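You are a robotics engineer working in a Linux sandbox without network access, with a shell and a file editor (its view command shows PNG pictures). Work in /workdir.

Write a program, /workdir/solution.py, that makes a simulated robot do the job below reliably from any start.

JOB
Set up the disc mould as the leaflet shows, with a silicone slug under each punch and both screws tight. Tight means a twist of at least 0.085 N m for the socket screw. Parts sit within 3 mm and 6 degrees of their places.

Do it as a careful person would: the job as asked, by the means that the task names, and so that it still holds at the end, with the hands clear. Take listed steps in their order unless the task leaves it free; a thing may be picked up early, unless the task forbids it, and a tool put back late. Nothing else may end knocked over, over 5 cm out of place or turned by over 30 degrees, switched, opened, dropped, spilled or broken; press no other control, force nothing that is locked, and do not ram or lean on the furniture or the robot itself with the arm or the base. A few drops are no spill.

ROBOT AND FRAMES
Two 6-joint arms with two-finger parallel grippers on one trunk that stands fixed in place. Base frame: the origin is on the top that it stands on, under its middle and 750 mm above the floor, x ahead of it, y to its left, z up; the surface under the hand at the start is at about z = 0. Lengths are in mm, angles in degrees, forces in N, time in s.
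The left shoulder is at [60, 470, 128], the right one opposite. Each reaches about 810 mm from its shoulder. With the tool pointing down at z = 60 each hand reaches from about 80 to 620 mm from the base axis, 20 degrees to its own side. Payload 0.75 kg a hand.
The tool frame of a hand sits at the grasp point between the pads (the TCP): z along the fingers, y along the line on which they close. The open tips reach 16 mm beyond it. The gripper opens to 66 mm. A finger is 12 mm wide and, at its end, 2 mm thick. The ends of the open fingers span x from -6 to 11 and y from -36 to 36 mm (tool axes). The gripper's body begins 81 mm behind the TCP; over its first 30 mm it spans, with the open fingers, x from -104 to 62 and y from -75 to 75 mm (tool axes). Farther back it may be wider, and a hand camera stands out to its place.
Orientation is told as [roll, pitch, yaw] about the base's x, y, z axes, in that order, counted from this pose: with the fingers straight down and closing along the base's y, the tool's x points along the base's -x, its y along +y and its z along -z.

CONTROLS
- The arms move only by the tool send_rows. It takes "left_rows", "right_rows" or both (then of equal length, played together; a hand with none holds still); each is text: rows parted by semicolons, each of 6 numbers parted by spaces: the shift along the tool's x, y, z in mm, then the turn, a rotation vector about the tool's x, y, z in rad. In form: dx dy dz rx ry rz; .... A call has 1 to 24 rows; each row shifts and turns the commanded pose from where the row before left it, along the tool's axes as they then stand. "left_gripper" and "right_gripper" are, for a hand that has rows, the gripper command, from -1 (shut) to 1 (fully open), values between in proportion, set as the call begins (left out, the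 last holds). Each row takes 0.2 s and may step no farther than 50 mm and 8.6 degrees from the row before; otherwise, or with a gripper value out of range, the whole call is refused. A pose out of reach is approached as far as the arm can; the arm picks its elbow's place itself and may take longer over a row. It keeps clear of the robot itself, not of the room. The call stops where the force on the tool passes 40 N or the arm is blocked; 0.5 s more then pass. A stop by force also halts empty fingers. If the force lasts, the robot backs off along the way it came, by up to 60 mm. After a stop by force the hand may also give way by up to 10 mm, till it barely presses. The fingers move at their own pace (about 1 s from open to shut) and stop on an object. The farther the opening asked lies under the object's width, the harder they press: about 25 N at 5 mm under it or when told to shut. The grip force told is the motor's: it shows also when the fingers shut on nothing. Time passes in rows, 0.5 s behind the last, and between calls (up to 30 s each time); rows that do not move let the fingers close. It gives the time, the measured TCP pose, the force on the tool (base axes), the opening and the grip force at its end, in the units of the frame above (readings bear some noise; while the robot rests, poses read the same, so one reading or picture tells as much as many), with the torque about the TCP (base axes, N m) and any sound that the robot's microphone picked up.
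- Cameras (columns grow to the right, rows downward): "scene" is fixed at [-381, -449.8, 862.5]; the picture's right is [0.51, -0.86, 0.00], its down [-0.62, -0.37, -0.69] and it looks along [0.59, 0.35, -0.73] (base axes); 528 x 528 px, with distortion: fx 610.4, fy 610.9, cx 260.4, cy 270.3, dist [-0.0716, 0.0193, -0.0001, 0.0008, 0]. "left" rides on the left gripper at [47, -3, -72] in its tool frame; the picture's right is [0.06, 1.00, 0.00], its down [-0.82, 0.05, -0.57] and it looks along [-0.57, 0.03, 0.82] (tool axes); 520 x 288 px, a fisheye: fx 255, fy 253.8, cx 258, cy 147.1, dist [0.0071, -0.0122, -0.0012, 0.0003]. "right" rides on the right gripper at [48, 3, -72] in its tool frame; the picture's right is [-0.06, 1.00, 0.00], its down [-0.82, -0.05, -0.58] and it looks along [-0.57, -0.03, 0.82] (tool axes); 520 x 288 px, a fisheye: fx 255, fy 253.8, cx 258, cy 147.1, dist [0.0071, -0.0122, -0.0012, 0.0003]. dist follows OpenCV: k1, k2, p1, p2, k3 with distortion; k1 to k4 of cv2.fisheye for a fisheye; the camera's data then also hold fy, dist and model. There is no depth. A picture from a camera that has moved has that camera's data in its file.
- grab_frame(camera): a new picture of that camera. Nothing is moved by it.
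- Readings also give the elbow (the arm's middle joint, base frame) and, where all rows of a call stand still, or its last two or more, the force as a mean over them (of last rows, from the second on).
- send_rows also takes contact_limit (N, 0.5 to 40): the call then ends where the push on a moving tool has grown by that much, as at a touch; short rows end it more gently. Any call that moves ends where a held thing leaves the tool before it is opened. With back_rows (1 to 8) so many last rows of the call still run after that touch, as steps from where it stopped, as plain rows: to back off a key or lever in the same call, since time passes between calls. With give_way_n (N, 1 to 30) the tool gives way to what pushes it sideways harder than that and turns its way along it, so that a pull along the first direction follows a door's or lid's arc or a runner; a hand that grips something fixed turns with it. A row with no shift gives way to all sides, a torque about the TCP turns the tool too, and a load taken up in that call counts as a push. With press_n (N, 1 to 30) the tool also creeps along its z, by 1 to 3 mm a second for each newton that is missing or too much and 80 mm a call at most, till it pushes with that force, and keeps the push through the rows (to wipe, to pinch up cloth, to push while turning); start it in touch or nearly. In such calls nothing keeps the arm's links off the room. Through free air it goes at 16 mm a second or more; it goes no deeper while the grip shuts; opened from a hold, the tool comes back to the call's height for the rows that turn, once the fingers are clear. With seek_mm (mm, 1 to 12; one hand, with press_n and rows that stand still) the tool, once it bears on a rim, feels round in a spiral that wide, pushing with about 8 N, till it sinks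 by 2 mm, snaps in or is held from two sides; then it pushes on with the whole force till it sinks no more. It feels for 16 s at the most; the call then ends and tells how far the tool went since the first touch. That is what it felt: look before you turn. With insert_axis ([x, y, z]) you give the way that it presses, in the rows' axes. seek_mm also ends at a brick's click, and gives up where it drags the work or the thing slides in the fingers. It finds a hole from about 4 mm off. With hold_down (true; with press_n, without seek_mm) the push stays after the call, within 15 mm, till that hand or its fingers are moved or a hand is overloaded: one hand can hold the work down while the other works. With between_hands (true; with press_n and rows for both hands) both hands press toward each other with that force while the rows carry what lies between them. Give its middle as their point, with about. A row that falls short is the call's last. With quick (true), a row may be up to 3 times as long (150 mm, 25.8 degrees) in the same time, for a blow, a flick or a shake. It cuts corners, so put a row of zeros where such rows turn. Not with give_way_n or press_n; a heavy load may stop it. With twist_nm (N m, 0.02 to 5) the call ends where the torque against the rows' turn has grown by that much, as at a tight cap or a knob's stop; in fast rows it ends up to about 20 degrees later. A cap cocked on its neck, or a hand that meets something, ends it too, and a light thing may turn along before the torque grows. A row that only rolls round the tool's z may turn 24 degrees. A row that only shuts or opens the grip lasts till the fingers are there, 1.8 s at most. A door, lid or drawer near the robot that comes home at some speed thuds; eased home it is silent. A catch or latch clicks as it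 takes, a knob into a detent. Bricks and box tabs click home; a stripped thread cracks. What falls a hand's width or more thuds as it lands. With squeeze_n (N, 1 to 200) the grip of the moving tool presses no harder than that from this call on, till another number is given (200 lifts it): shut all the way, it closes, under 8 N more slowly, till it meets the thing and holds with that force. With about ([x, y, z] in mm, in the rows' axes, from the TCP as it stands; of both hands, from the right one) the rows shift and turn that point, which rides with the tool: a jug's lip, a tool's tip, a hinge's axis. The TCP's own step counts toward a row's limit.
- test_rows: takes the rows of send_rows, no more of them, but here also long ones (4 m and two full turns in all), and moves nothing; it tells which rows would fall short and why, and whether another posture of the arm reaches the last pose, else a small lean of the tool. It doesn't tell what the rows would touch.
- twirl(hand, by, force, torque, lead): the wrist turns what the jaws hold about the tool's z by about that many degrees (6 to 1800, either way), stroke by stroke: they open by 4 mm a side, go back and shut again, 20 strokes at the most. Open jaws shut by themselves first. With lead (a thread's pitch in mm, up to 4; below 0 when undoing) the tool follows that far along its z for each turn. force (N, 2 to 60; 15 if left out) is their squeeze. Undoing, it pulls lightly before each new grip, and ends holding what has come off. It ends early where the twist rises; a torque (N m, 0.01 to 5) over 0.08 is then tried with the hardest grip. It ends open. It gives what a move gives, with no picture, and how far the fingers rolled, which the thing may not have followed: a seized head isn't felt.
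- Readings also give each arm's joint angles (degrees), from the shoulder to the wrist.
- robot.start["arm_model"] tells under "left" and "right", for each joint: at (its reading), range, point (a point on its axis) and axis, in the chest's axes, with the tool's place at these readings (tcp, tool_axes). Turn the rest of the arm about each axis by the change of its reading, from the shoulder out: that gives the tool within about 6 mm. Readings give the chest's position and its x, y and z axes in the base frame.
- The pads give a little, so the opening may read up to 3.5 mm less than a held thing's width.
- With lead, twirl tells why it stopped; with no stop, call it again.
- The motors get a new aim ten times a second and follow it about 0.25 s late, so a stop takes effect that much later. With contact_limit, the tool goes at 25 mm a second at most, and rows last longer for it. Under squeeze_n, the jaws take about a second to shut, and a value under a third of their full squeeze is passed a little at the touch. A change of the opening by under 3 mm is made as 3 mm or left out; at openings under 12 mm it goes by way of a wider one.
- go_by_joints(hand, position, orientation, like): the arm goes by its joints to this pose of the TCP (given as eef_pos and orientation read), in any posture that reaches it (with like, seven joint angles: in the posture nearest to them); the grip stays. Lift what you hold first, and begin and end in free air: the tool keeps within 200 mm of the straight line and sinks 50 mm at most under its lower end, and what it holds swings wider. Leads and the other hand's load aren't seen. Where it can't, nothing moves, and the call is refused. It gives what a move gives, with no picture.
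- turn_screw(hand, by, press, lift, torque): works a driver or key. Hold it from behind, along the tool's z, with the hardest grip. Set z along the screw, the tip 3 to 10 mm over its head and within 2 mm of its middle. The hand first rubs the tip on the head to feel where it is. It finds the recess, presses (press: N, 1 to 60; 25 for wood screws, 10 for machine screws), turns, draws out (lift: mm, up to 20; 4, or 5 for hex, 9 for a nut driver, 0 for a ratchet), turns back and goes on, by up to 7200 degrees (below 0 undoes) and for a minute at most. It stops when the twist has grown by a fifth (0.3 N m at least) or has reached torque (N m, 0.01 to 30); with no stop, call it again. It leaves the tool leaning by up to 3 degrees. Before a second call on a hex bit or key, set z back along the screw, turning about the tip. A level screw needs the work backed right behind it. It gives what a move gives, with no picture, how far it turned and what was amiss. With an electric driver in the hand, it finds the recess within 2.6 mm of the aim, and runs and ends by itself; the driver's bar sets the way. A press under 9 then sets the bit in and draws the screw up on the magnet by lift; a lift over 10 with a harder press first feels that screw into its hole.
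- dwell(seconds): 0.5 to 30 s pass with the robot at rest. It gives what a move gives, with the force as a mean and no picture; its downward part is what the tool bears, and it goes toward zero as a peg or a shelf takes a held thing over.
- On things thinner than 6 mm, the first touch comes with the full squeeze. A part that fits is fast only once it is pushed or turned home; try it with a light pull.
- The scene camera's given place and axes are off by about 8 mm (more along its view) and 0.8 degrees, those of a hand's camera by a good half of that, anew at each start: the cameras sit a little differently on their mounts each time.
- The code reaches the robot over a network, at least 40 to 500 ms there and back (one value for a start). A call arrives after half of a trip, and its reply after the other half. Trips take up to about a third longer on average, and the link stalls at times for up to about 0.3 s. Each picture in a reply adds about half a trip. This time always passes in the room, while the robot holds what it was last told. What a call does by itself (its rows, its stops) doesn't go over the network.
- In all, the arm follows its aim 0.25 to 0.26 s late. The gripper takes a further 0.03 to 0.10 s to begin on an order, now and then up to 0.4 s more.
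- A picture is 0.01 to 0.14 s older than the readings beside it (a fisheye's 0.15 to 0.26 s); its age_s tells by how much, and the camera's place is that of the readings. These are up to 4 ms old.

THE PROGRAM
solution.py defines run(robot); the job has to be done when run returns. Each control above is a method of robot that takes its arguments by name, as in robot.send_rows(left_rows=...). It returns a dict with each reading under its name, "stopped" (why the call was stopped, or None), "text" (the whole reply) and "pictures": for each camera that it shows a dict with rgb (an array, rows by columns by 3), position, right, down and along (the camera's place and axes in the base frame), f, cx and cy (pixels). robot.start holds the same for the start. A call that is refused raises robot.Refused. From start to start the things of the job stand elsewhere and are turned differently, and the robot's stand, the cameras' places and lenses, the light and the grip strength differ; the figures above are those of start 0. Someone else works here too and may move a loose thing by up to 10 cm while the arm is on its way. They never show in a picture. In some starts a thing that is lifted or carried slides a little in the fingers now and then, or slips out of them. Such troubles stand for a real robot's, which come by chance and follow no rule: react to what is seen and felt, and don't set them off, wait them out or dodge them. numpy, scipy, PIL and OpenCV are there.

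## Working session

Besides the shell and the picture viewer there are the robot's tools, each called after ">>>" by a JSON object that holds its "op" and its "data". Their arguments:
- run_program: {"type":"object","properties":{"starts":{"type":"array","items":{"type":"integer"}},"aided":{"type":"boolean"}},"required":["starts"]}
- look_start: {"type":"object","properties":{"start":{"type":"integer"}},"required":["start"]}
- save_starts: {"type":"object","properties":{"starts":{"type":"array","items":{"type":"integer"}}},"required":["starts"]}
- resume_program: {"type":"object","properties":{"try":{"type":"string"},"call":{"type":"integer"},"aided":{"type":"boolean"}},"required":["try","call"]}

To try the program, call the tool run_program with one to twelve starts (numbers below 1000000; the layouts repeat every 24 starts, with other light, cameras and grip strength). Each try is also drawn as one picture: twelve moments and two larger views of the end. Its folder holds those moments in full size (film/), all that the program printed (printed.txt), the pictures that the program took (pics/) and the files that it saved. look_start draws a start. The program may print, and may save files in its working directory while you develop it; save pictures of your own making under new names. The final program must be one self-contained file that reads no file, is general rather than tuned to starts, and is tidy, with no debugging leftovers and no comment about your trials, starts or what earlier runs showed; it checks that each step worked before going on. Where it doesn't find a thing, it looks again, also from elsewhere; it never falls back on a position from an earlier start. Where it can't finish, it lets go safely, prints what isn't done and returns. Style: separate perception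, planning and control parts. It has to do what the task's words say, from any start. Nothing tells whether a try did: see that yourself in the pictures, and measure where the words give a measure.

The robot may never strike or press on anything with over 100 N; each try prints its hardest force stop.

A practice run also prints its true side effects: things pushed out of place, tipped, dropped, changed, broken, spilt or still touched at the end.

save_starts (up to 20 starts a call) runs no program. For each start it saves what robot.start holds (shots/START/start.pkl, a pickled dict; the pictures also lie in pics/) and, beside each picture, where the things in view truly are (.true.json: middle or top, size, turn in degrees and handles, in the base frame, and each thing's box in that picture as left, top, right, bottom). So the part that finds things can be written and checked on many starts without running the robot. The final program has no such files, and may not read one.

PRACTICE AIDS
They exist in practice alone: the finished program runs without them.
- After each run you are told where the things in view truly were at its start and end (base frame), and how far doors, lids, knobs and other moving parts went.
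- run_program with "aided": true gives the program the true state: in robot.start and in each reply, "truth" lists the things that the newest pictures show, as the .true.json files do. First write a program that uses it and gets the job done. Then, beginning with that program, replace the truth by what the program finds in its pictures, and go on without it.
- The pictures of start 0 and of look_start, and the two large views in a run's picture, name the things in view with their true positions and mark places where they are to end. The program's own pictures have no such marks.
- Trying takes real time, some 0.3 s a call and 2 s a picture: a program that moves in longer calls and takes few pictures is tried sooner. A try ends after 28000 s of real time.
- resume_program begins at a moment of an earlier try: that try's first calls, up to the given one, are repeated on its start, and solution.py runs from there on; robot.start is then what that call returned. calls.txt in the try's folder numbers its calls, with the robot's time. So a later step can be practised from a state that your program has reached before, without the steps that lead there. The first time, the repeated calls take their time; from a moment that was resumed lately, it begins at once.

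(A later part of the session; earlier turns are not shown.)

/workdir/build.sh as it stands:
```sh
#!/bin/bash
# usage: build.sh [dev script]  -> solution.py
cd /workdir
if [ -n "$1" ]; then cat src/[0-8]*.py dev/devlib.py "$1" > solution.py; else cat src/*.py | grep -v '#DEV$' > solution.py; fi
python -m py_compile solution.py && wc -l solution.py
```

```bash
cd /workdir; cat src/60_fitter.py
```

```text
# ======================================================================================================
# Control: going about, and looking round
# ======================================================================================================

class Hands:
    """Both hands. One is at work while the other is parked."""

    def __init__(self, robot, bench):
        self.bench = bench
        self.of = {side: Hand(robot, side, bench.calibration) for side in SIDES}
        self.at_work = None

    @property
    def carrier(self):
        """The hand that holds a part, if one does."""
        return next((hand for hand in self.of.values() if hand.held), None)

    def use(self, side):
        """The hand of this side, with the other one out of its way."""
        if self.at_work and self.at_work.side != side:
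            self.park()
        self.at_work = self.of[side]
        return self.at_work

    def space(self, obstacles):
        return Space(self.at_work.side, [*self.bench.things(), *obstacles], self.at_work.opening, self.at_work.held)

    def travel(self, tool, obstacles=()):
        hand = self.at_work
        path = self.space(obstacles).path(hand.arm.joints(hand.tool), hand.arm.joints(tool))
        hand.swing(*[hand.calibration.joints(hand.side, hand.arm.tool(joints)) for joints in path])

    def park(self, obstacles=()):
        if self.at_work:
            self.travel(self.at_work.arm.tool(PARK), obstacles)
            self.at_work = None

    def withdraw(self):
        """Backs the hand at work away from a trouble, and notes where it has lost a part."""
        hand = self.at_work
        if hand is None:
            return
        hand.relax()
        if hand.held and hand.opening < 2:
            hand.held, self.bench.missed_at = None, carry(hand.tool, PINCH)
        if not hand.held and hand.squeeze > 5:
            hand.set_opening(hand.opening + 14)
        hand.rise(np.clip(150 - hand.tool[2, 3], 0, 45))

    def free(self, tools, least_gap, obstacles=()):
        """Those of these poses at which the hand at work has room."""
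        return [tool for tool, gap in zip(tools, self.space(obstacles).postures(tools)[1]) if gap > least_gap]

    def pictures_from(self, tools, obstacles=()):
        for tool in tools:
            self.travel(tool, obstacles)
            yield self.at_work.look()

    def open_hand(self, side):
        """The hand of this side, with its fingers out of its camera's way."""
        hand = self.use(side)
        if hand.opening < WIDEST_OPENING - 6:
            self.travel(hand.arm.tool(NEAR_VIEW + WAIST * np.clip(hand.joints[0], 20, 90)))
            hand.set_opening(WIDEST_OPENING)
        return hand

    def look_over(self, side, shift=0.0):
        """Pictures of all the bench that one hand can see."""
        arm = self.open_hand(side).arm
        return list(self.pictures_from(self.free([arm.tool(joints + WAIST * shift) for joints in SURVEY[side]], 22)))

    def look_at(self, place, side=None):
        """Pictures of a place from near by; with the nearer hand, unless one is named."""
        hand = self.open_hand(side or ("left" if place[1] > 0 else "right"))
        free = (next(iter(self.free(tools, 22)), None) for tools in views_of(hand.arm, place))
        return list(self.pictures_from([tool for tool in free if tool is not None][:4]))


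def mount_of(start, side):
    """The camera's pose on the gripper as the robot tells it."""
    data = start["pictures"][side]
    axes = Rotation.from_matrix(np.c_[data["right"], data["down"], data["along"]]).as_matrix()
    return inv(read_pose(start, side)) @ pose(data["position"], axes)


class Scout:
    """Takes the hand cameras round until the bench's things are known."""

    def __init__(self, hands, start):
        self.hands, self.bench, self.start = hands, hands.bench, start

    def calibrate(self):
        """Finds the cameras' mounts and the bolster. Returns the pictures that it took, for each side."""
        hands, calibration, pictures = self.hands, self.bench.calibration, {}
        calibration.sightings.clear()
        calibration.mounts.clear()
        for side in SIDES:
            pictures[side] = hands.look_over(side)
            calibration.set_mount(side, *fit_mount(pictures[side], mount_of(self.start, side)))
            for picture in pictures[side]:
                picture.mask_fingers(calibration.mount(side))
        for shift in (8, -8, None):
            if self.bench.find_mould(pictures["left"] + pictures["right"]):
                return pictures
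            for side in SIDES if shift else ():
                pictures[side] += hands.look_over(side, shift)
        raise Trouble("the bolster is not in sight")

    def survey(self):
        """Calibrates the arms and finds everything."""
        bench = self.bench
        for hand in self.hands.of.values():
            if hand is not self.hands.at_work:
                hand.swing(PARK)
        pictures = self.calibrate()
        bench.find_rack(pictures["right"])
        bench.find_leaflet(pictures["left"] + pictures["right"])
        for side in SIDES[::-1]:
            close = self.hands.look_at(bench.mould.place, side)
            bench.learn_from(bench.mould, close + pictures[side])
            pictures[side] += close
        if bench.rack:
            bench.learn_from(bench.rack, pictures["right"])
        for shape in (RETAINER, PRESS_PLATE):
            bench.find_spares(shape, 1, pictures["left"])
            for plate in bench.spares(shape):
                bench.learn_from(plate, pictures["left"])
        bench.find_leaflet(pictures["left"] + pictures["right"])
        bench.find_key(pictures["right"])
        for shape in (INSERT, PUNCH, SLUG):
            bench.find_spares(shape, len(POCKETS), pictures[HANDLING[shape].side])

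    def provide(self, shape, count):
        """Looks for parts of a shape while fewer than so many are known: where one was last missed, then all over."""
        bench, (first, second) = self.bench, sides_for(shape)

        def lacking():
            return len(bench.spares(shape)) < count

        def examine(place):
            pictures = self.hands.look_at(place)
            if shape in RACKED:
                bench.find_in_rack(shape, pictures)
            if lacking():
                bench.find_near(shape, place, pictures)

        missed_at, bench.missed_at = bench.missed_at, None
        if lacking() and missed_at is not None:
            examine(missed_at)
        for side, shift in ((first, 0), (second, 0), (first, 9)):
            if not lacking():
                return
            pictures = self.hands.look_over(side, shift)
            if shape in RACKED:
                bench.find_in_rack(shape, pictures)
            else:
                bench.find_spares(shape, count, pictures, least_support=0.2)
            for suspect in bench.suspects(shape, pictures)[:2] if lacking() and pictures else ():
                if lacking():
                    examine(suspect)
        if not bench.spares(shape):
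            raise Absent(f"no {shape.name} is in sight")

    def search_mould(self):
        """Looks for the mould with an empty hand, while the other keeps what it holds."""
        sides = [side for side, hand in self.hands.of.items() if not hand.held]
        looks = (self.hands.look_over(side, shift) for shift in (0, 9) for side in sides)
        if not any(map(self.bench.find_mould_again, looks)):
            raise MouldMoved("the mould is not in sight")

    def pictures_over(self, point, obstacle):
        """Yields close pictures of a point of the mould, by the hand at work if that has room there."""
        hands = self.hands
        for side in sorted(SIDES, key=lambda side: hands.of[side] is not hands.at_work):
            tools = hands.free(views_over(hands.use(side).arm, point), 6, [obstacle])
            yield from hands.pictures_from(tools, [obstacle])
            if len(tools) > 1:
                return

    def inspect(self, seat, felt):
        """Looks into a seat. Returns whether its part is home, and else the part, if it sits there high or cocked.

        That the hand has just felt the part go home counts as much as one picture.
        """
        bench, member = self.bench, Thing(seat.shape, seat.at(seat.home))
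        highest = Thing(seat.shape, bench.mould.pose @ seat.at(seat.home if felt else seat.rim))
        top = carry(bench.mould.pose, (*seat.place, max(seat.home + seat.shape.height, seat.rim)))
        votes, sightings = int(felt), []
        for picture in itertools.chain([self.hands.at_work.look()] if felt else [], self.pictures_over(top, highest)):
            mould = bench.see_mould_with(picture, member)
            if mould is not None:
                sightings.append((picture, mould))
                votes += bench.judge(picture, mould, member, felt)
            if votes > 1:
                return True, None
        if not sightings and not felt:
            raise MouldMoved("the mould is not where it was")
        seen = bench.see_cocked(sightings, member, seat.rim - seat.home + 3)
        if seen is None:
            return votes > 0, None
        home = norm(seen[:3, 3] - member.place) < 3 and tilt_of(seen) < 6
        return home, None if home else Thing(seat.shape, sightings[-1][1] @ seen)

    def measure(self, seat):
        """The pose, in the mould's frame, of the plate on top: the median of views of the bolster's free end."""
        bench, plate = self.bench, Thing(seat.shape, seat.at(seat.home))
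        self.hands.open_hand("left" if bench.mould.pose[1, 0] > 0 else "right")
        end = carry(bench.mould.pose, (*THERMOMETER_HOLE, seat.home - 10))
        pictures = self.pictures_over(end, Thing(seat.shape, bench.mould.pose @ plate.pose))
        poses = [seen for seen in (bench.see_play(picture, plate) for picture in pictures) if seen is not None]
        return sorted(poses, key=lambda seen: norm(seen[:3, 3] - plate.place))[len(poses) // 2] if poses else None


# ======================================================================================================
# Control: taking, setting in, tightening
# ======================================================================================================

class Fitter:
    """Handles the parts."""

    # Where the foot is aimed, from the hole as seen, at one attempt after another.
    AIMS = ((0, 0), (0, 0), *ring(0, 0, 0, 1.2, 4)[0][:, :2], (0, 0), *ring(0, 0, 0, 2.2, 6)[0][:, :2])
    SNUG_TWIST, TIGHT_TWIST = 0.06, 0.085

    def __init__(self, hands):
        self.hands, self.bench = hands, hands.bench
        self.failed_grasps = []
        self.was_at_seat = False
        self.random = np.random.default_rng(0)

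    def take(self, seat, parts, look=True):
        """Takes one of these parts for a seat and lifts it."""
        self.grip(seat, parts, look)
        self.hands.at_work.rise(LIFT)

    def grip(self, seat, parts, look=True):
        """Shuts the fingers on one of these parts. Returns the pose at which it was seen."""
        bench, shape = self.bench, seat.shape
        grasp = Route(bench, seat, self.failed_grasps).grasp(parts)
        self.failed_grasps.append(grasp)
        hand, part, width = self.hands.use(grasp.side), grasp.part, grasp.grip.width
        seen, over = bench.pose_of(part), overhang(shape, inv(grasp.grip.tool))
        look = look and not grasp.is_blind(bench)
        note(' take', shape.name, grasp.side, grasp.grip.lean, grasp.spin, width, grasp.opening, 'look' * look, seen[:3, 3], round(tilt_of(seen)))  #DEV
        hand.set_opening(grasp.opening)
        self.hands.travel(drawn_back(grasp.tool(seen), over + HOVER))
        if look:
            seen = bench.see_spare(hand.look(), part)
        if look and seen is not None:
            hand.slide(drawn_back(grasp.tool(seen), over + 6))
            seen = bench.see_spare(hand.look(), part, seen)
        if seen is None:
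            bench.refute(part)
            raise Absent(f"the {shape.name} is not where it was")
        tool, frame = grasp.tool(seen), grasp.frame(seen)
        hand.slide(tool, 6)
        if all(hand.home_in(carry(tool, PINCH)) > tolerance for tolerance in (3.0, 3.5)):
            raise Trouble(f"the fingers do not get to the {shape.name}")
        hand.set_opening(0)
        note('  shut', hand.opening, hand.squeeze, carry(hand.tool, PINCH) - carry(tool, PINCH))  #DEV
        if not hand.grips(width):
            bench.refute(part)
            raise Absent(f"the fingers have missed the {shape.name}")
        bench.forget(part)
        self.failed_grasps.remove(grasp)
        in_hand = shifted(inv(tool) @ frame, (carry(inv(hand.tool) @ tool, PINCH) - PINCH) * (1, 0, 1))
        hand.held = Held(shape, in_hand, width)
        return seen

    def see_held(self, picture):
        hand = self.hands.at_work
        if hand.opening < 2:
            raise Trouble(f"the {hand.held.shape.name} has slipped out")
        if self.bench.see_held(picture, hand.held) < 0.35 or not hand.grips(hand.held.width):
            raise Askew(f"the {hand.held.shape.name} lies askew in the hand")

    def see_hole(self, seat, guess=None):
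        """Looks at the held part and at the mould. Returns the mould's pose as it suits this seat, or the guess."""
        bench, hand = self.bench, self.hands.at_work
        picture = hand.look()
        self.see_held(picture)
        blockers = [hand.held.seen_from(bench.calibration.mount(hand.side))]
        seen = bench.see_holder(picture, bench.mould, blockers, guess)
        if seen is None:
            return guess
        hole = seat.at(seat.rim)[:3, 3]
        rim = carry(seen, hole)
        for member in bench.mould.members:
            if seat.opens_in(member):
                fit = bench.see_member(picture, seen, member, blockers)
                note('  target %.2f %.2f' % (fit.score, fit.seen), carry(fit.pose @ inv(member.pose), hole) - hole)  #DEV
                rim = carry(seen @ fit.pose @ inv(member.pose), hole)
        level = upright(seen)
        return shifted(level, rim - carry(level, hole))

    def beside(self, tool):
        """A pose next to this one, which shows what the held part hides."""
        options = [shifted(tool, tool[:3, 1] * shift) for shift in (-52, 52)]
        return options[np.argmax(self.hands.space(()).postures(options)[1])]

    def find_hole(self, seat, over):
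        """The mould's pose, seen from the tool's pose over a seat or, where that shows too little, from beside it."""
        first = self.beside(over) if isinstance(seat.shape, Block) else over
        for tool in (first, *self.hands.free([self.beside(shifted(over, UP * HOVER))], 5)):
            self.hands.travel(tool)
            self.was_at_seat = True
            mould = self.see_hole(seat)
            if mould is not None:
                return mould
        raise MouldMoved("the mould is not where it was")

    def bring_in(self, seat):
        """Carries the held part to its seat and feels it into the hole. Returns the probe and the mould's pose."""
        bench, hand = self.bench, self.hands.use(self.hands.carrier.side)
        picture, held = hand.look(), hand.held
        self.see_held(picture)
        if isinstance(seat.shape, Block) and bench.is_overturned(picture, held):
            raise Overturned(f"the {seat.shape.name} is upside down")
        planned = held.pose
        cost, spin = plan_seating(bench, hand.side, seat, planned, held.width, short=1.4)
        if not np.isfinite(cost):
            raise Askew(f"this grasp of the {seat.shape.name} does not suit its seat")

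        def part_over(mould, gap):
            if tilt_of(inv(planned) @ held.pose) > 10:
                raise Trouble(f"the {seat.shape.name} has turned in the fingers")
            return mould @ seat.at(seat.rim + gap) @ flat_pose(0, 0, spin)

        mould = self.find_hole(seat, part_over(bench.mould.pose, HOVER) @ inv(held.pose))
        over = part_over(mould, HOVER) @ inv(held.pose)
        if norm(pose_gap(over, hand.tool)[:3]) > HOVER:
            hand.slide(over)
        probe = Probe(hand)
        for aim in self.AIMS:
            hand.slide(part_over(mould, 10) @ inv(held.pose), 8)
            mould = self.see_hole(seat, mould)
            note('  peck', aim, pose_gap(probe.pose, part_over(mould, 0)) * DEG)  #DEV
            if abs(probe.height - mould[2, 3] - seat.rim - 10) > 5 or tilt_of(probe.pose) > 1.2:
                hand.slide(part_over(mould, 10) @ inv(held.pose), 8)
            if probe.enter(shifted(part_over(mould, 0), (*aim, 0))):
                return probe, mould
            probe.back_off()
        raise Askew(f"the {seat.shape.name} does not go in")

    def set_in(self, seat):
        """Sets the held part into its seat and lets go. Tells whether it was felt to go home."""
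        probe, mould = self.bring_in(seat)
        bottom = carry(mould, (*seat.place, seat.home + seat.fall))
        tolerance, aim = 3.5 if seat.shape is SCREW else 1.5, bottom[2] - {PUNCH: 6, SCREW: 4}.get(seat.shape, 2)
        probe.sink(aim)
        for radius in (2.0, 4.0, 4.0):
            if probe.height > bottom[2] + tolerance:
                probe.wiggle(radius, 1.0 if isinstance(seat.shape, Block) else 4.0)
                probe.sink(aim)
        if seat.shape is PILLAR and probe.height > bottom[2] + tolerance + 0.5:
            probe.work_in(bottom[2] + 0.5)
        for _ in range(2):
            if probe.height > bottom[2] + (1.2 if seat.shape is SCREW else 4.0):
                probe.centre(bottom)
                probe.sink(aim)
        note('  sunk to %.1f' % (probe.height - mould[2, 3]))  #DEV
        if seat.shape is PUNCH and probe.height < bottom[2] - 4.5:
            raise NoSlug("there is no slug under the punch")
        if seat.shape is SCREW and probe.height < bottom[2] - 2.3:
            raise Askew("the screw has given way in the fingers")
        felt = probe.height < bottom[2] + tolerance + 1 and probe.hand.grips(probe.held.width)
        if seat.shape is PRESS_PLATE and felt:
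            probe.centre(bottom)
        self.let_go()
        return felt

    def shift(self, seat, lying):
        """Moves a plate, which lies at this pose of the mould's frame, to the middle of its seat."""
        seen = self.grip(seat, [Thing(seat.shape, self.bench.mould.pose @ lying)])
        Probe(self.hands.at_work).centre((seen @ inv(lying) @ seat.at(seat.home))[:3, 3])
        self.let_go()

    def let_go(self):
        hand, held = self.hands.at_work, self.hands.at_work.held
        hand.relax()
        hand.set_opening(held.width + HANDLING[held.shape].slack)
        hand.held = None
        hand.rise(overhang(held.shape, held.pose) + HOVER)

    def put_down(self, seat):
        """Puts the held part, which is meant for this seat, on a free place of the bench."""
        hand = self.hands.use(self.hands.carrier.side)
        rest = Route(self.bench, seat).rest(hand.side, hand.held)
        note(' put down', rest[:3, 3], round(tilt_of(rest)), round(lean_of(hand.held.pose)))  #DEV
        self.hands.travel(shifted(rest, UP * (HOVER + 8)) @ inv(hand.held.pose))
        hand.slide(shifted(rest, UP * 9) @ inv(hand.held.pose), 8)
        probe = Probe(hand)
        probe.sink(rest[2, 3] - 3)
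        self.bench.loose.append(Thing(hand.held.shape, on_bench(hand.held.shape, probe.pose)))
        self.let_go()

    def turn_over(self):
        """Passes a plate that is held upside down to the other hand, which takes it from its far face."""
        hands = self.hands
        giver = hands.use(hands.carrier.side)
        taker = hands.of[OTHER_SIDE[giver.side]]
        offer, tool_plate, grip = plan_handover(self.bench, giver.side, giver.held)
        note(' handover', giver.side, carry(offer, PINCH), round(180 - tilt_of(offer)), grip.lean, grip.tool[:3, 3])  #DEV
        hands.travel(offer)
        plate = Thing(giver.held.shape, giver.tool @ tool_plate)
        try:
            hands.at_work = taker
            self.take_offered(plate, grip)
            giver.held = None
        finally:
            hands.at_work = giver if taker.held else taker
            hands.at_work.set_opening(WIDEST_OPENING)
            hands.at_work.slide(drawn_back(hands.at_work.tool, STAND_OFF), 8)
            hands.park([plate])
            hands.at_work = hands.carrier

    def take_offered(self, plate, grip):
        """Shuts the fingers on a plate that the other hand holds out."""
        hand = self.hands.at_work
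        hand.set_opening(WIDEST_OPENING)
        self.hands.travel(drawn_back(plate.pose @ grip.tool, STAND_OFF), [plate])
        for back in (22, 0):
            seen = self.bench.see_offered(hand.look(), plate)
            if seen is None:
                raise Trouble(f"the {plate.shape.name} is not where it is held out")
            plate.pose = seen
            hand.slide(drawn_back(seen @ grip.tool, back), 6)
        miss = hand.home_in(carry(seen @ grip.tool, PINCH))
        note('  taker', miss, step_of(inv(seen @ grip.tool) @ hand.tool) * DEG)  #DEV
        if miss > 3.5:
            raise Trouble(f"the fingers do not get to the {plate.shape.name}")
        hand.set_opening(0)
        if not hand.grips(grip.width):
            raise Trouble(f"the fingers have missed the {plate.shape.name}")
        hand.held = grip.held(plate.shape)

    def shove(self, part):
        """Pushes a part that lies too near to a wall for any grasp toward open ground, to be found anew there."""
        bench = self.bench
        try:
            side, first, last = plan_shove(bench, part, self.random)
        except Trouble:
            bench.refute(part)
            raise
        hand = self.hands.use(side)
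        note(' shove', part.shape.name, side, part.middle, carry(first, PINCH), carry(last, PINCH), round(180 - tilt_of(first)))  #DEV
        hand.set_opening(LOOKING_OPENING)
        self.hands.travel(drawn_back(first, LIFT + 10))
        seen = bench.see_spare(hand.look(), part)
        error = 0 * UP if seen is None else (Thing(part.shape, seen).middle - part.middle) * (1, 1, 0)
        bench.lose(part)
        hand.set_opening(0)
        hand.slide(shifted(first, error), 6)
        hand.slide(shifted(last, error), 3)
        hand.rise(LIFT)

    def see_screw(self, screw):
        """Where the foot of a screw is that stands in the mould. Its known height rises if it is seen to be higher."""
        picture = self.hands.at_work.look()
        mould = self.bench.see_holder(picture, self.bench.mould)
        if mould is None:
            raise MouldMoved("the mould is not where it was")
        mould = self.bench.see_bolster(picture, mould)
        fit = self.bench.see_member(picture, mould, screw, rise=4.0, tilt=0.4)
        note('  screw %.2f %.2f' % (fit.score, fit.seen), fit.pose[:3, 3] - screw.place, screw.place[2], true_of(Seat(SCREW, screw.place[:2], 0, 0), self.bench))  #DEV
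        if fit.score < 0.55:
            return carry(mould, screw.place)
        if fit.pose[2, 3] > screw.place[2] + 1.7:
            screw.place[2] = fit.pose[2, 3]
        return carry(mould, (*fit.pose[:2, 3], screw.place[2]))

    def come_to_screw(self, screw):
        """Brings the better hand over a screw, ready to turn it."""
        mould = self.bench.mould.pose
        side, first, last = plan_strokes(self.bench.things(without=screw), carry(mould, (*screw.place[:2], SCREW_HOME)))
        hand = self.hands.use(side)
        note(' turn', side, first, last)  #DEV
        hand.set_opening(TURNING_OPENING + 6)
        self.hands.travel(turning_pose(carry(mould, screw.place) + UP * HOVER, first))
        return Turner(hand, self.see_screw(screw), first, last)

    def look_again(self, turner, screw):
        turner.hand.slide(shifted(turner.start, UP * 15), 8)
        turner.foot = self.see_screw(screw)

    def run_down(self, turner, screw, height):
        """Turns a screw until it is seen to be down to a height."""
        for _ in range(4):
            for _ in range(min(int(np.ceil((screw.place[2] - height) / turner.advance)), 5)):
                turner.stroke(Turner.QUICK)
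                drop = min(turner.advance, screw.place[2] - SCREW_HOME)
                screw.place[2] -= drop
                turner.foot = turner.foot - UP * drop
            self.look_again(turner, screw)
            if screw.place[2] < height + 0.05:
                return
        raise Trouble("the screw does not go down")

    def start_screw(self, screw):
        turner = self.come_to_screw(screw)
        self.run_down(turner, screw, SCREW_HOME + 3.5)
        turner.hand.rise(HOVER)

    def tighten(self, screw):
        """Runs a screw down and turns on while the fingers slip on its head. Tells whether it was felt to be tight.

        The screw creeps on under the slipping fingers, and the weaker their squeeze, the more strokes that takes.
        """
        turner = self.come_to_screw(screw)
        self.run_down(turner, screw, SCREW_HOME)
        turner.reaches(self.SNUG_TWIST, 5)
        for count in range(int(np.clip(1.4 * (37 - turner.squeeze), 6, 22))):
            if count % 5 == 0:
                self.look_again(turner, screw)
            turner.stroke(Turner.SLOW)
        tight = turner.reaches(self.TIGHT_TWIST, 4)
        self.look_again(turner, screw)
        if screw.place[2] > SCREW_HOME + 0.05:
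            raise Trouble("the screw is not down")
        turner.hand.rise(HOVER)
        return tight
```

```bash
cd /workdir; cat src/70_job.py src/90_run.py src/50_hand.py
```

```text
# ======================================================================================================
# The job
# ======================================================================================================

SEATS = ([Seat(INSERT, place, 28.0, 10.0) for place in POCKETS[::-1]]
         + [Seat(RETAINER, PLATE_MIDDLE, 49.6, 28.0)]
         + [Seat(SCREW, place, 40.0, 26.0) for place in SCREW_HOLES]
         + [Seat(SLUG, place, 49.6, 30.3, fall=14.5) for place in POCKETS]
         + [Seat(PUNCH, place, 49.6, 41.2) for place in POCKETS]
         + [Seat(PILLAR, place, 40.0, 10.0) for place in PILLAR_HOLES]
         + [Seat(PRESS_PLATE, PLATE_MIDDLE, 89.3, 68.0)]
         + [Seat(THERMOMETER, THERMOMETER_HOLE, 28.0, 10.0)])


@dataclass(frozen=True)
class Step:
    action: str
    seat: Seat = None

    def __str__(self):
        if self.seat is None:
            return f"{self.action} the bench"
        return f"{self.action} the {self.seat.shape.name} at {self.seat.place}"


def leaflet_steps():
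    """The steps in the leaflet's order. Both screws are started before either is tightened."""
    steps, screws = [Step("survey")], [seat for seat in SEATS if seat.shape is SCREW]
    for seat in SEATS:
        steps += [Step("set in", seat)] + [Step("start", seat)] * (seat in screws)
        if seat is screws[-1]:
            steps += [Step("tighten", screw) for screw in screws[::-1]]
    return steps


class Job:
    """Works through the steps, and recovers from their troubles."""

    ATTEMPTS = 14

    def __init__(self, robot):
        self.bench = Bench(Calibration({side: Arm(side) for side in SIDES}))
        self.hands = Hands(robot, self.bench)
        self.scout, self.fitter = Scout(self.hands, robot.start), Fitter(self.hands)
        self.members = {}
        self.done = set()

    @property
    def open_steps(self):
        return [step for step in leaflet_steps() if step not in self.done]

    def set_in(self, seat):
        """Gets a part into its seat and sees that it is home. A part that was lost there is looked for first."""
        fitter, felt = self.fitter, False
        if not self.hands.carrier and not fitter.was_at_seat:
            self.fetch(seat)
        if self.hands.carrier:
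            felt = fitter.set_in(seat)
        home, cocked = (True, None) if felt and seat.shape is SCREW else self.scout.inspect(seat, felt)
        fitter.was_at_seat = home or cocked is not None
        if cocked:
            fitter.take(seat, [cocked], look=False)
        if not home:
            raise Trouble(f"the {seat.shape.name} is not home")
        if seat.shape is PRESS_PLATE:
            self.centre(seat)
        fitter.was_at_seat = False
        self.members[seat] = Thing(seat.shape, seat.at(seat.home))
        self.bench.mould.members.append(self.members[seat])

    def centre(self, seat):
        """The pillars have play, so the plate on them is measured, and shifted if it lies off its place."""
        for tolerance in (1.6, 1.9, 2.2, 2.5):
            lying = self.scout.measure(seat)
            if lying is None or norm(lying[:2, 3] - seat.place) < tolerance:
                return
            self.fitter.shift(seat, lying)
        raise Trouble(f"the {seat.shape.name} lies off its place")

    def fetch(self, seat):
        needed = sum(other.shape is seat.shape and other not in self.members for other in SEATS)
        try:
            self.scout.provide(seat.shape, needed)
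        except Absent:
            self.fitter.was_at_seat = True
            raise
        self.fitter.take(seat, self.bench.spares(seat.shape))

    def doubt(self, seat):
        """Takes back that a seat is filled, until a look shows it to be."""
        self.bench.mould.members.remove(self.members.pop(seat))
        self.done -= {step for step in self.done if step.seat is seat}
        self.fitter.was_at_seat = True
        self.bench.missed_at = self.bench.mould.place

    def do(self, step):
        if step.action == "survey":
            self.scout.survey()
        elif step.action == "set in":
            self.set_in(step.seat)
        elif step.action == "start":
            self.fitter.start_screw(self.members[step.seat])
        elif not self.fitter.tighten(self.members[step.seat]):
            print(f"Not confirmed: the screw at {step.seat.place} is down, but the fingers slip short of its twist.")
        self.done.add(step)

    def recover(self, step, trouble):
        self.hands.withdraw()
        if isinstance(trouble, MouldMoved):
            self.scout.search_mould()
        if isinstance(trouble, Overturned) and self.hands.carrier:
            self.fitter.turn_over()
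        elif isinstance(trouble, Askew) and self.hands.carrier:
            self.fitter.put_down(step.seat)
        if isinstance(trouble, Cornered):
            for part in [part for part in self.bench.loose if part.shape is step.seat.shape][-1:]:
                self.fitter.shove(part)
        if isinstance(trouble, NoSlug):
            self.doubt(next(seat for seat in SEATS if seat.shape is SLUG and seat.place == step.seat.place))
        if isinstance(trouble, Absent) and step.action == "start":
            self.doubt(step.seat)

    def work(self):
        failures, trouble = Counter(), None
        while self.open_steps:
            step = self.open_steps[0]
            note('==', step, 'recover' if trouble else '')  #DEV
            checkpoint(self, step, trouble)  #DEV
            try:
                if trouble:
                    self.recover(step, trouble)
                else:
                    self.do(step)
                trouble = None
            except TROUBLES as error:
                note('TROUBLE', type(error).__name__, error, '' if isinstance(error, Trouble) else __import__('traceback').format_exc())  #DEV
                trouble = error
                failures[step] += 1
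                if failures[step] >= self.ATTEMPTS:
                    raise

    def stand_down(self):
        """Puts down what a hand still holds, and takes the hands clear."""
        for _ in range(3):
            try:
                self.hands.withdraw()
                if self.hands.carrier:
                    self.fitter.put_down(self.open_steps[0].seat)
                self.hands.park()
                return
            except TROUBLES as trouble:
                print(f"While taking the hands clear: {trouble}.")
        if self.hands.carrier and self.hands.carrier is self.hands.at_work:
            Probe(self.hands.carrier).sink(0)
            self.fitter.let_go()


def run(robot):
    job = Job(robot)
    try:
        job.work()
    except TROUBLES as trouble:
        print(f"Stopped: {trouble}.")
    try:
        job.stand_down()
    except TROUBLES as trouble:
        print(f"The hands are not clear: {trouble}.")
    print("Not done: " + "; ".join(map(str, job.open_steps)) + "." if job.open_steps else "The mould is set up.")


# ======================================================================================================
# Control: one hand
# ======================================================================================================

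def read_pose(reply, side):
    angles = Rotation.from_euler("xyz", reply[f"{side}_orientation"], degrees=True)
    return pose(reply[f"{side}_eef_pos"], angles.as_matrix() @ TOOL_DOWN)


def rows_between(commands):
    return [step_of(inv(a) @ b) for a, b in zip(commands, commands[1:])]


class Hand:
    """Takes a hand to true poses. Its commands lead the soft joints by their sag and their friction."""

    FRICTION = np.array([0.17, 0.7, 0.33, 0.2, 0.25, 0.2])
    ROWS_PER_CALL = 24

    def __init__(self, robot, side, calibration):
        self.robot, self.side, self.calibration = robot, side, calibration
        self.arm = calibration.arms[side]
        self.reply = robot.start
        self.command = read_pose(self.reply, side)
        self.heading = np.zeros(6)
        self.held = None

    @property
    def joints(self):
        return self.arm.joints(read_pose(self.reply, self.side))

    @property
    def tool(self):
        return self.calibration.tool(self.side, self.joints)

    @property
    def opening(self):
        return self.reply[f"{self.side}_finger_gap"]

    @property
    def squeeze(self):
        return self.reply[f"{self.side}_gripper_force"]

    @property
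    def force(self):
        return np.array(self.reply[f"{self.side}_ft_force"])

    @property
    def fell_short(self):
        """Whether the robot has cut the last rows short, to spare its own body or a joint."""
        return "out of reach" in self.reply["text"]

    def grips(self, width):
        """Whether the shut fingers are on a thing of this width."""
        return -3.8 < self.opening - width < 1.8

    def call(self, control, **arguments):
        """Calls a control of the robot. Returns why it was stopped, if it was."""
        try:
            self.reply = control(**arguments)
        except self.robot.Refused as refusal:
            raise Trouble(f"the {self.side} arm refused a move: {refusal}") from None
        if self.reply["stopped"]:
            self.command = read_pose(self.reply, self.side)
        return self.reply["stopped"]

    def send(self, rows, **options):
        """Sends rows. Returns why they were stopped, if they were."""
        for first in range(0, len(rows), self.ROWS_PER_CALL):
            part = rows[first:first + self.ROWS_PER_CALL]
            text = "; ".join(" ".join(f"{value:.5f}" for value in row) for row in part)
            stopped = self.call(self.robot.send_rows, **{f"{self.side}_rows": text}, **options)
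            if stopped:
                return stopped
            if self.fell_short:
                self.command = self.command_for(self.joints)
                break
            for row in part:
                self.command = self.command @ step_pose(row)
        return None

    def insist(self, stopped):
        if stopped:
            raise Trouble(f"the {self.side} arm was {stopped}")

    def set_opening(self, opening):
        self.send(np.zeros((1, 6)), **{f"{self.side}_gripper": float(np.clip(2 * opening / WIDEST_OPENING - 1, -1, 1))})

    def command_for(self, joints):
        _, points, _ = self.arm.chain(joints)
        reach = norm((points[4] - points[1])[:2]) / 450
        return self.arm.tool(joints + np.array([0, -0.9 * reach, -0.47, 0, -0.15, 0]) + self.FRICTION * self.heading)

    def rows_along(self, path):
        """Rows that take the joint readings along a path."""
        before, commands = self.joints, [self.command]
        for joints in path:
            moves = np.abs(joints - before) > 0.04
            self.heading = np.where(moves, np.sign(joints - before), self.heading)
            before, start = np.where(moves, joints, before), commands[-1]
            step = step_of(inv(start) @ self.command_for(joints))
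            count = int(max(norm(step[:3]) / 48, norm(step[3:]) / 0.147)) + 1
            commands += [start @ step_pose(step * (k + 1) / count) for k in range(count)]
        return rows_between(commands)

    def follow(self, path):
        """Follows a path of joint readings, and comes to rest."""
        self.insist(self.send([*self.rows_along(path), np.zeros(6)]))

    def relax(self):
        """Commands the arm to stay where it is, so that it presses on nothing."""
        self.heading[:] = 0
        self.insist(self.send(self.rows_along([self.joints])))

    def regain_step(self):
        """Relaxes the arm by a command that is not a step from the last one, since a sum of rows drifts."""
        self.heading[:] = 0
        command = self.command_for(self.joints)
        angles = Rotation.from_matrix(command[:3, :3] @ TOOL_DOWN).as_euler("xyz", degrees=True)
        try:
            self.insist(self.call(self.robot.go_by_joints, hand=self.side, position=command[:3, 3].tolist(),
                                  orientation=angles.tolist(), like=self.reply[f"{self.side}_joint angles"]))
            self.command = command
        except Trouble:
            self.relax()

    def swing(self, *stations):
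        """Goes through these joint readings in free air."""
        self.regain_step()
        stations = (self.joints,) + stations
        self.follow([joints for a, b in zip(stations, stations[1:]) for joints in self.arm.between(a, b)])

    def slide(self, target, pace=12.0):
        """Goes straight to a true pose, by so many mm a row."""
        start = self.tool
        step = step_of(inv(start) @ target)
        count = int(max(norm(step[:3]), 200 * norm(step[3:])) / pace) + 1
        tools = [start @ step_pose(step * (k + 1) / count) for k in range(count)]
        self.follow([self.calibration.joints(self.side, tool) for tool in tools])

    def rise(self, height):
        """Goes straight up; or back along the fingers, where the robot will not have that."""
        self.slide(shifted(self.tool, UP * height), 8)
        if self.fell_short:
            self.slide(drawn_back(self.tool, height), 8)

    def turn_joints(self, turns, **options):
        """Turns the joints' commands by these degrees, one row each. The other joints keep theirs, and stay stuck.

        Returns why it was stopped, if it was.
        """
        aim, commands = self.arm.joints(self.command), [self.command]
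        for change in turns:
            heading = np.where(np.abs(change) > 1e-6, np.sign(change), self.heading)
            aim = aim + change + 0.8 * self.FRICTION * (heading - self.heading)
            self.heading = heading
            commands.append(self.arm.tool(aim))
        return self.send(rows_between(commands), **options)

    def nudge(self, *turns):
        self.insist(self.turn_joints(turns))

    def slopes(self, point):
        """Shift of a point of the tool, and turn of the tool, per degree of each joint."""
        tool = self.tool
        return self.arm.jacobian(self.arm.joints(tool), carry(tool, point))

    def home_in(self, target):
        """Takes the point between the fingertips to a place near by. Returns what it still misses by."""
        for attempt in range(6):
            miss, slopes = target - carry(self.tool, PINCH), self.slopes(PINCH)
            turns = steering(slopes, miss)
            turns *= norm(slopes[:3] * turns, axis=0) > 0.7 + 0.1 * attempt
            if not turns.any():
                break
            self.nudge(np.clip(0.7 * turns, -0.8, 0.8))
        else:
            self.regain_step()
        if self.heading.any():
            self.relax()
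        return norm(target - carry(self.tool, PINCH))

    def look(self):
        data = self.robot.grab_frame(camera=self.side)["pictures"][self.side]
        picture = Picture(data, self.side, self.joints, self.opening)
        if self.side in self.calibration.mounts:
            picture.mask_fingers(self.calibration.mount(self.side))
        return picture
```

```bash
cd /workdir; ./build.sh dev/e30.py
```

```text
3254 solution.py
```

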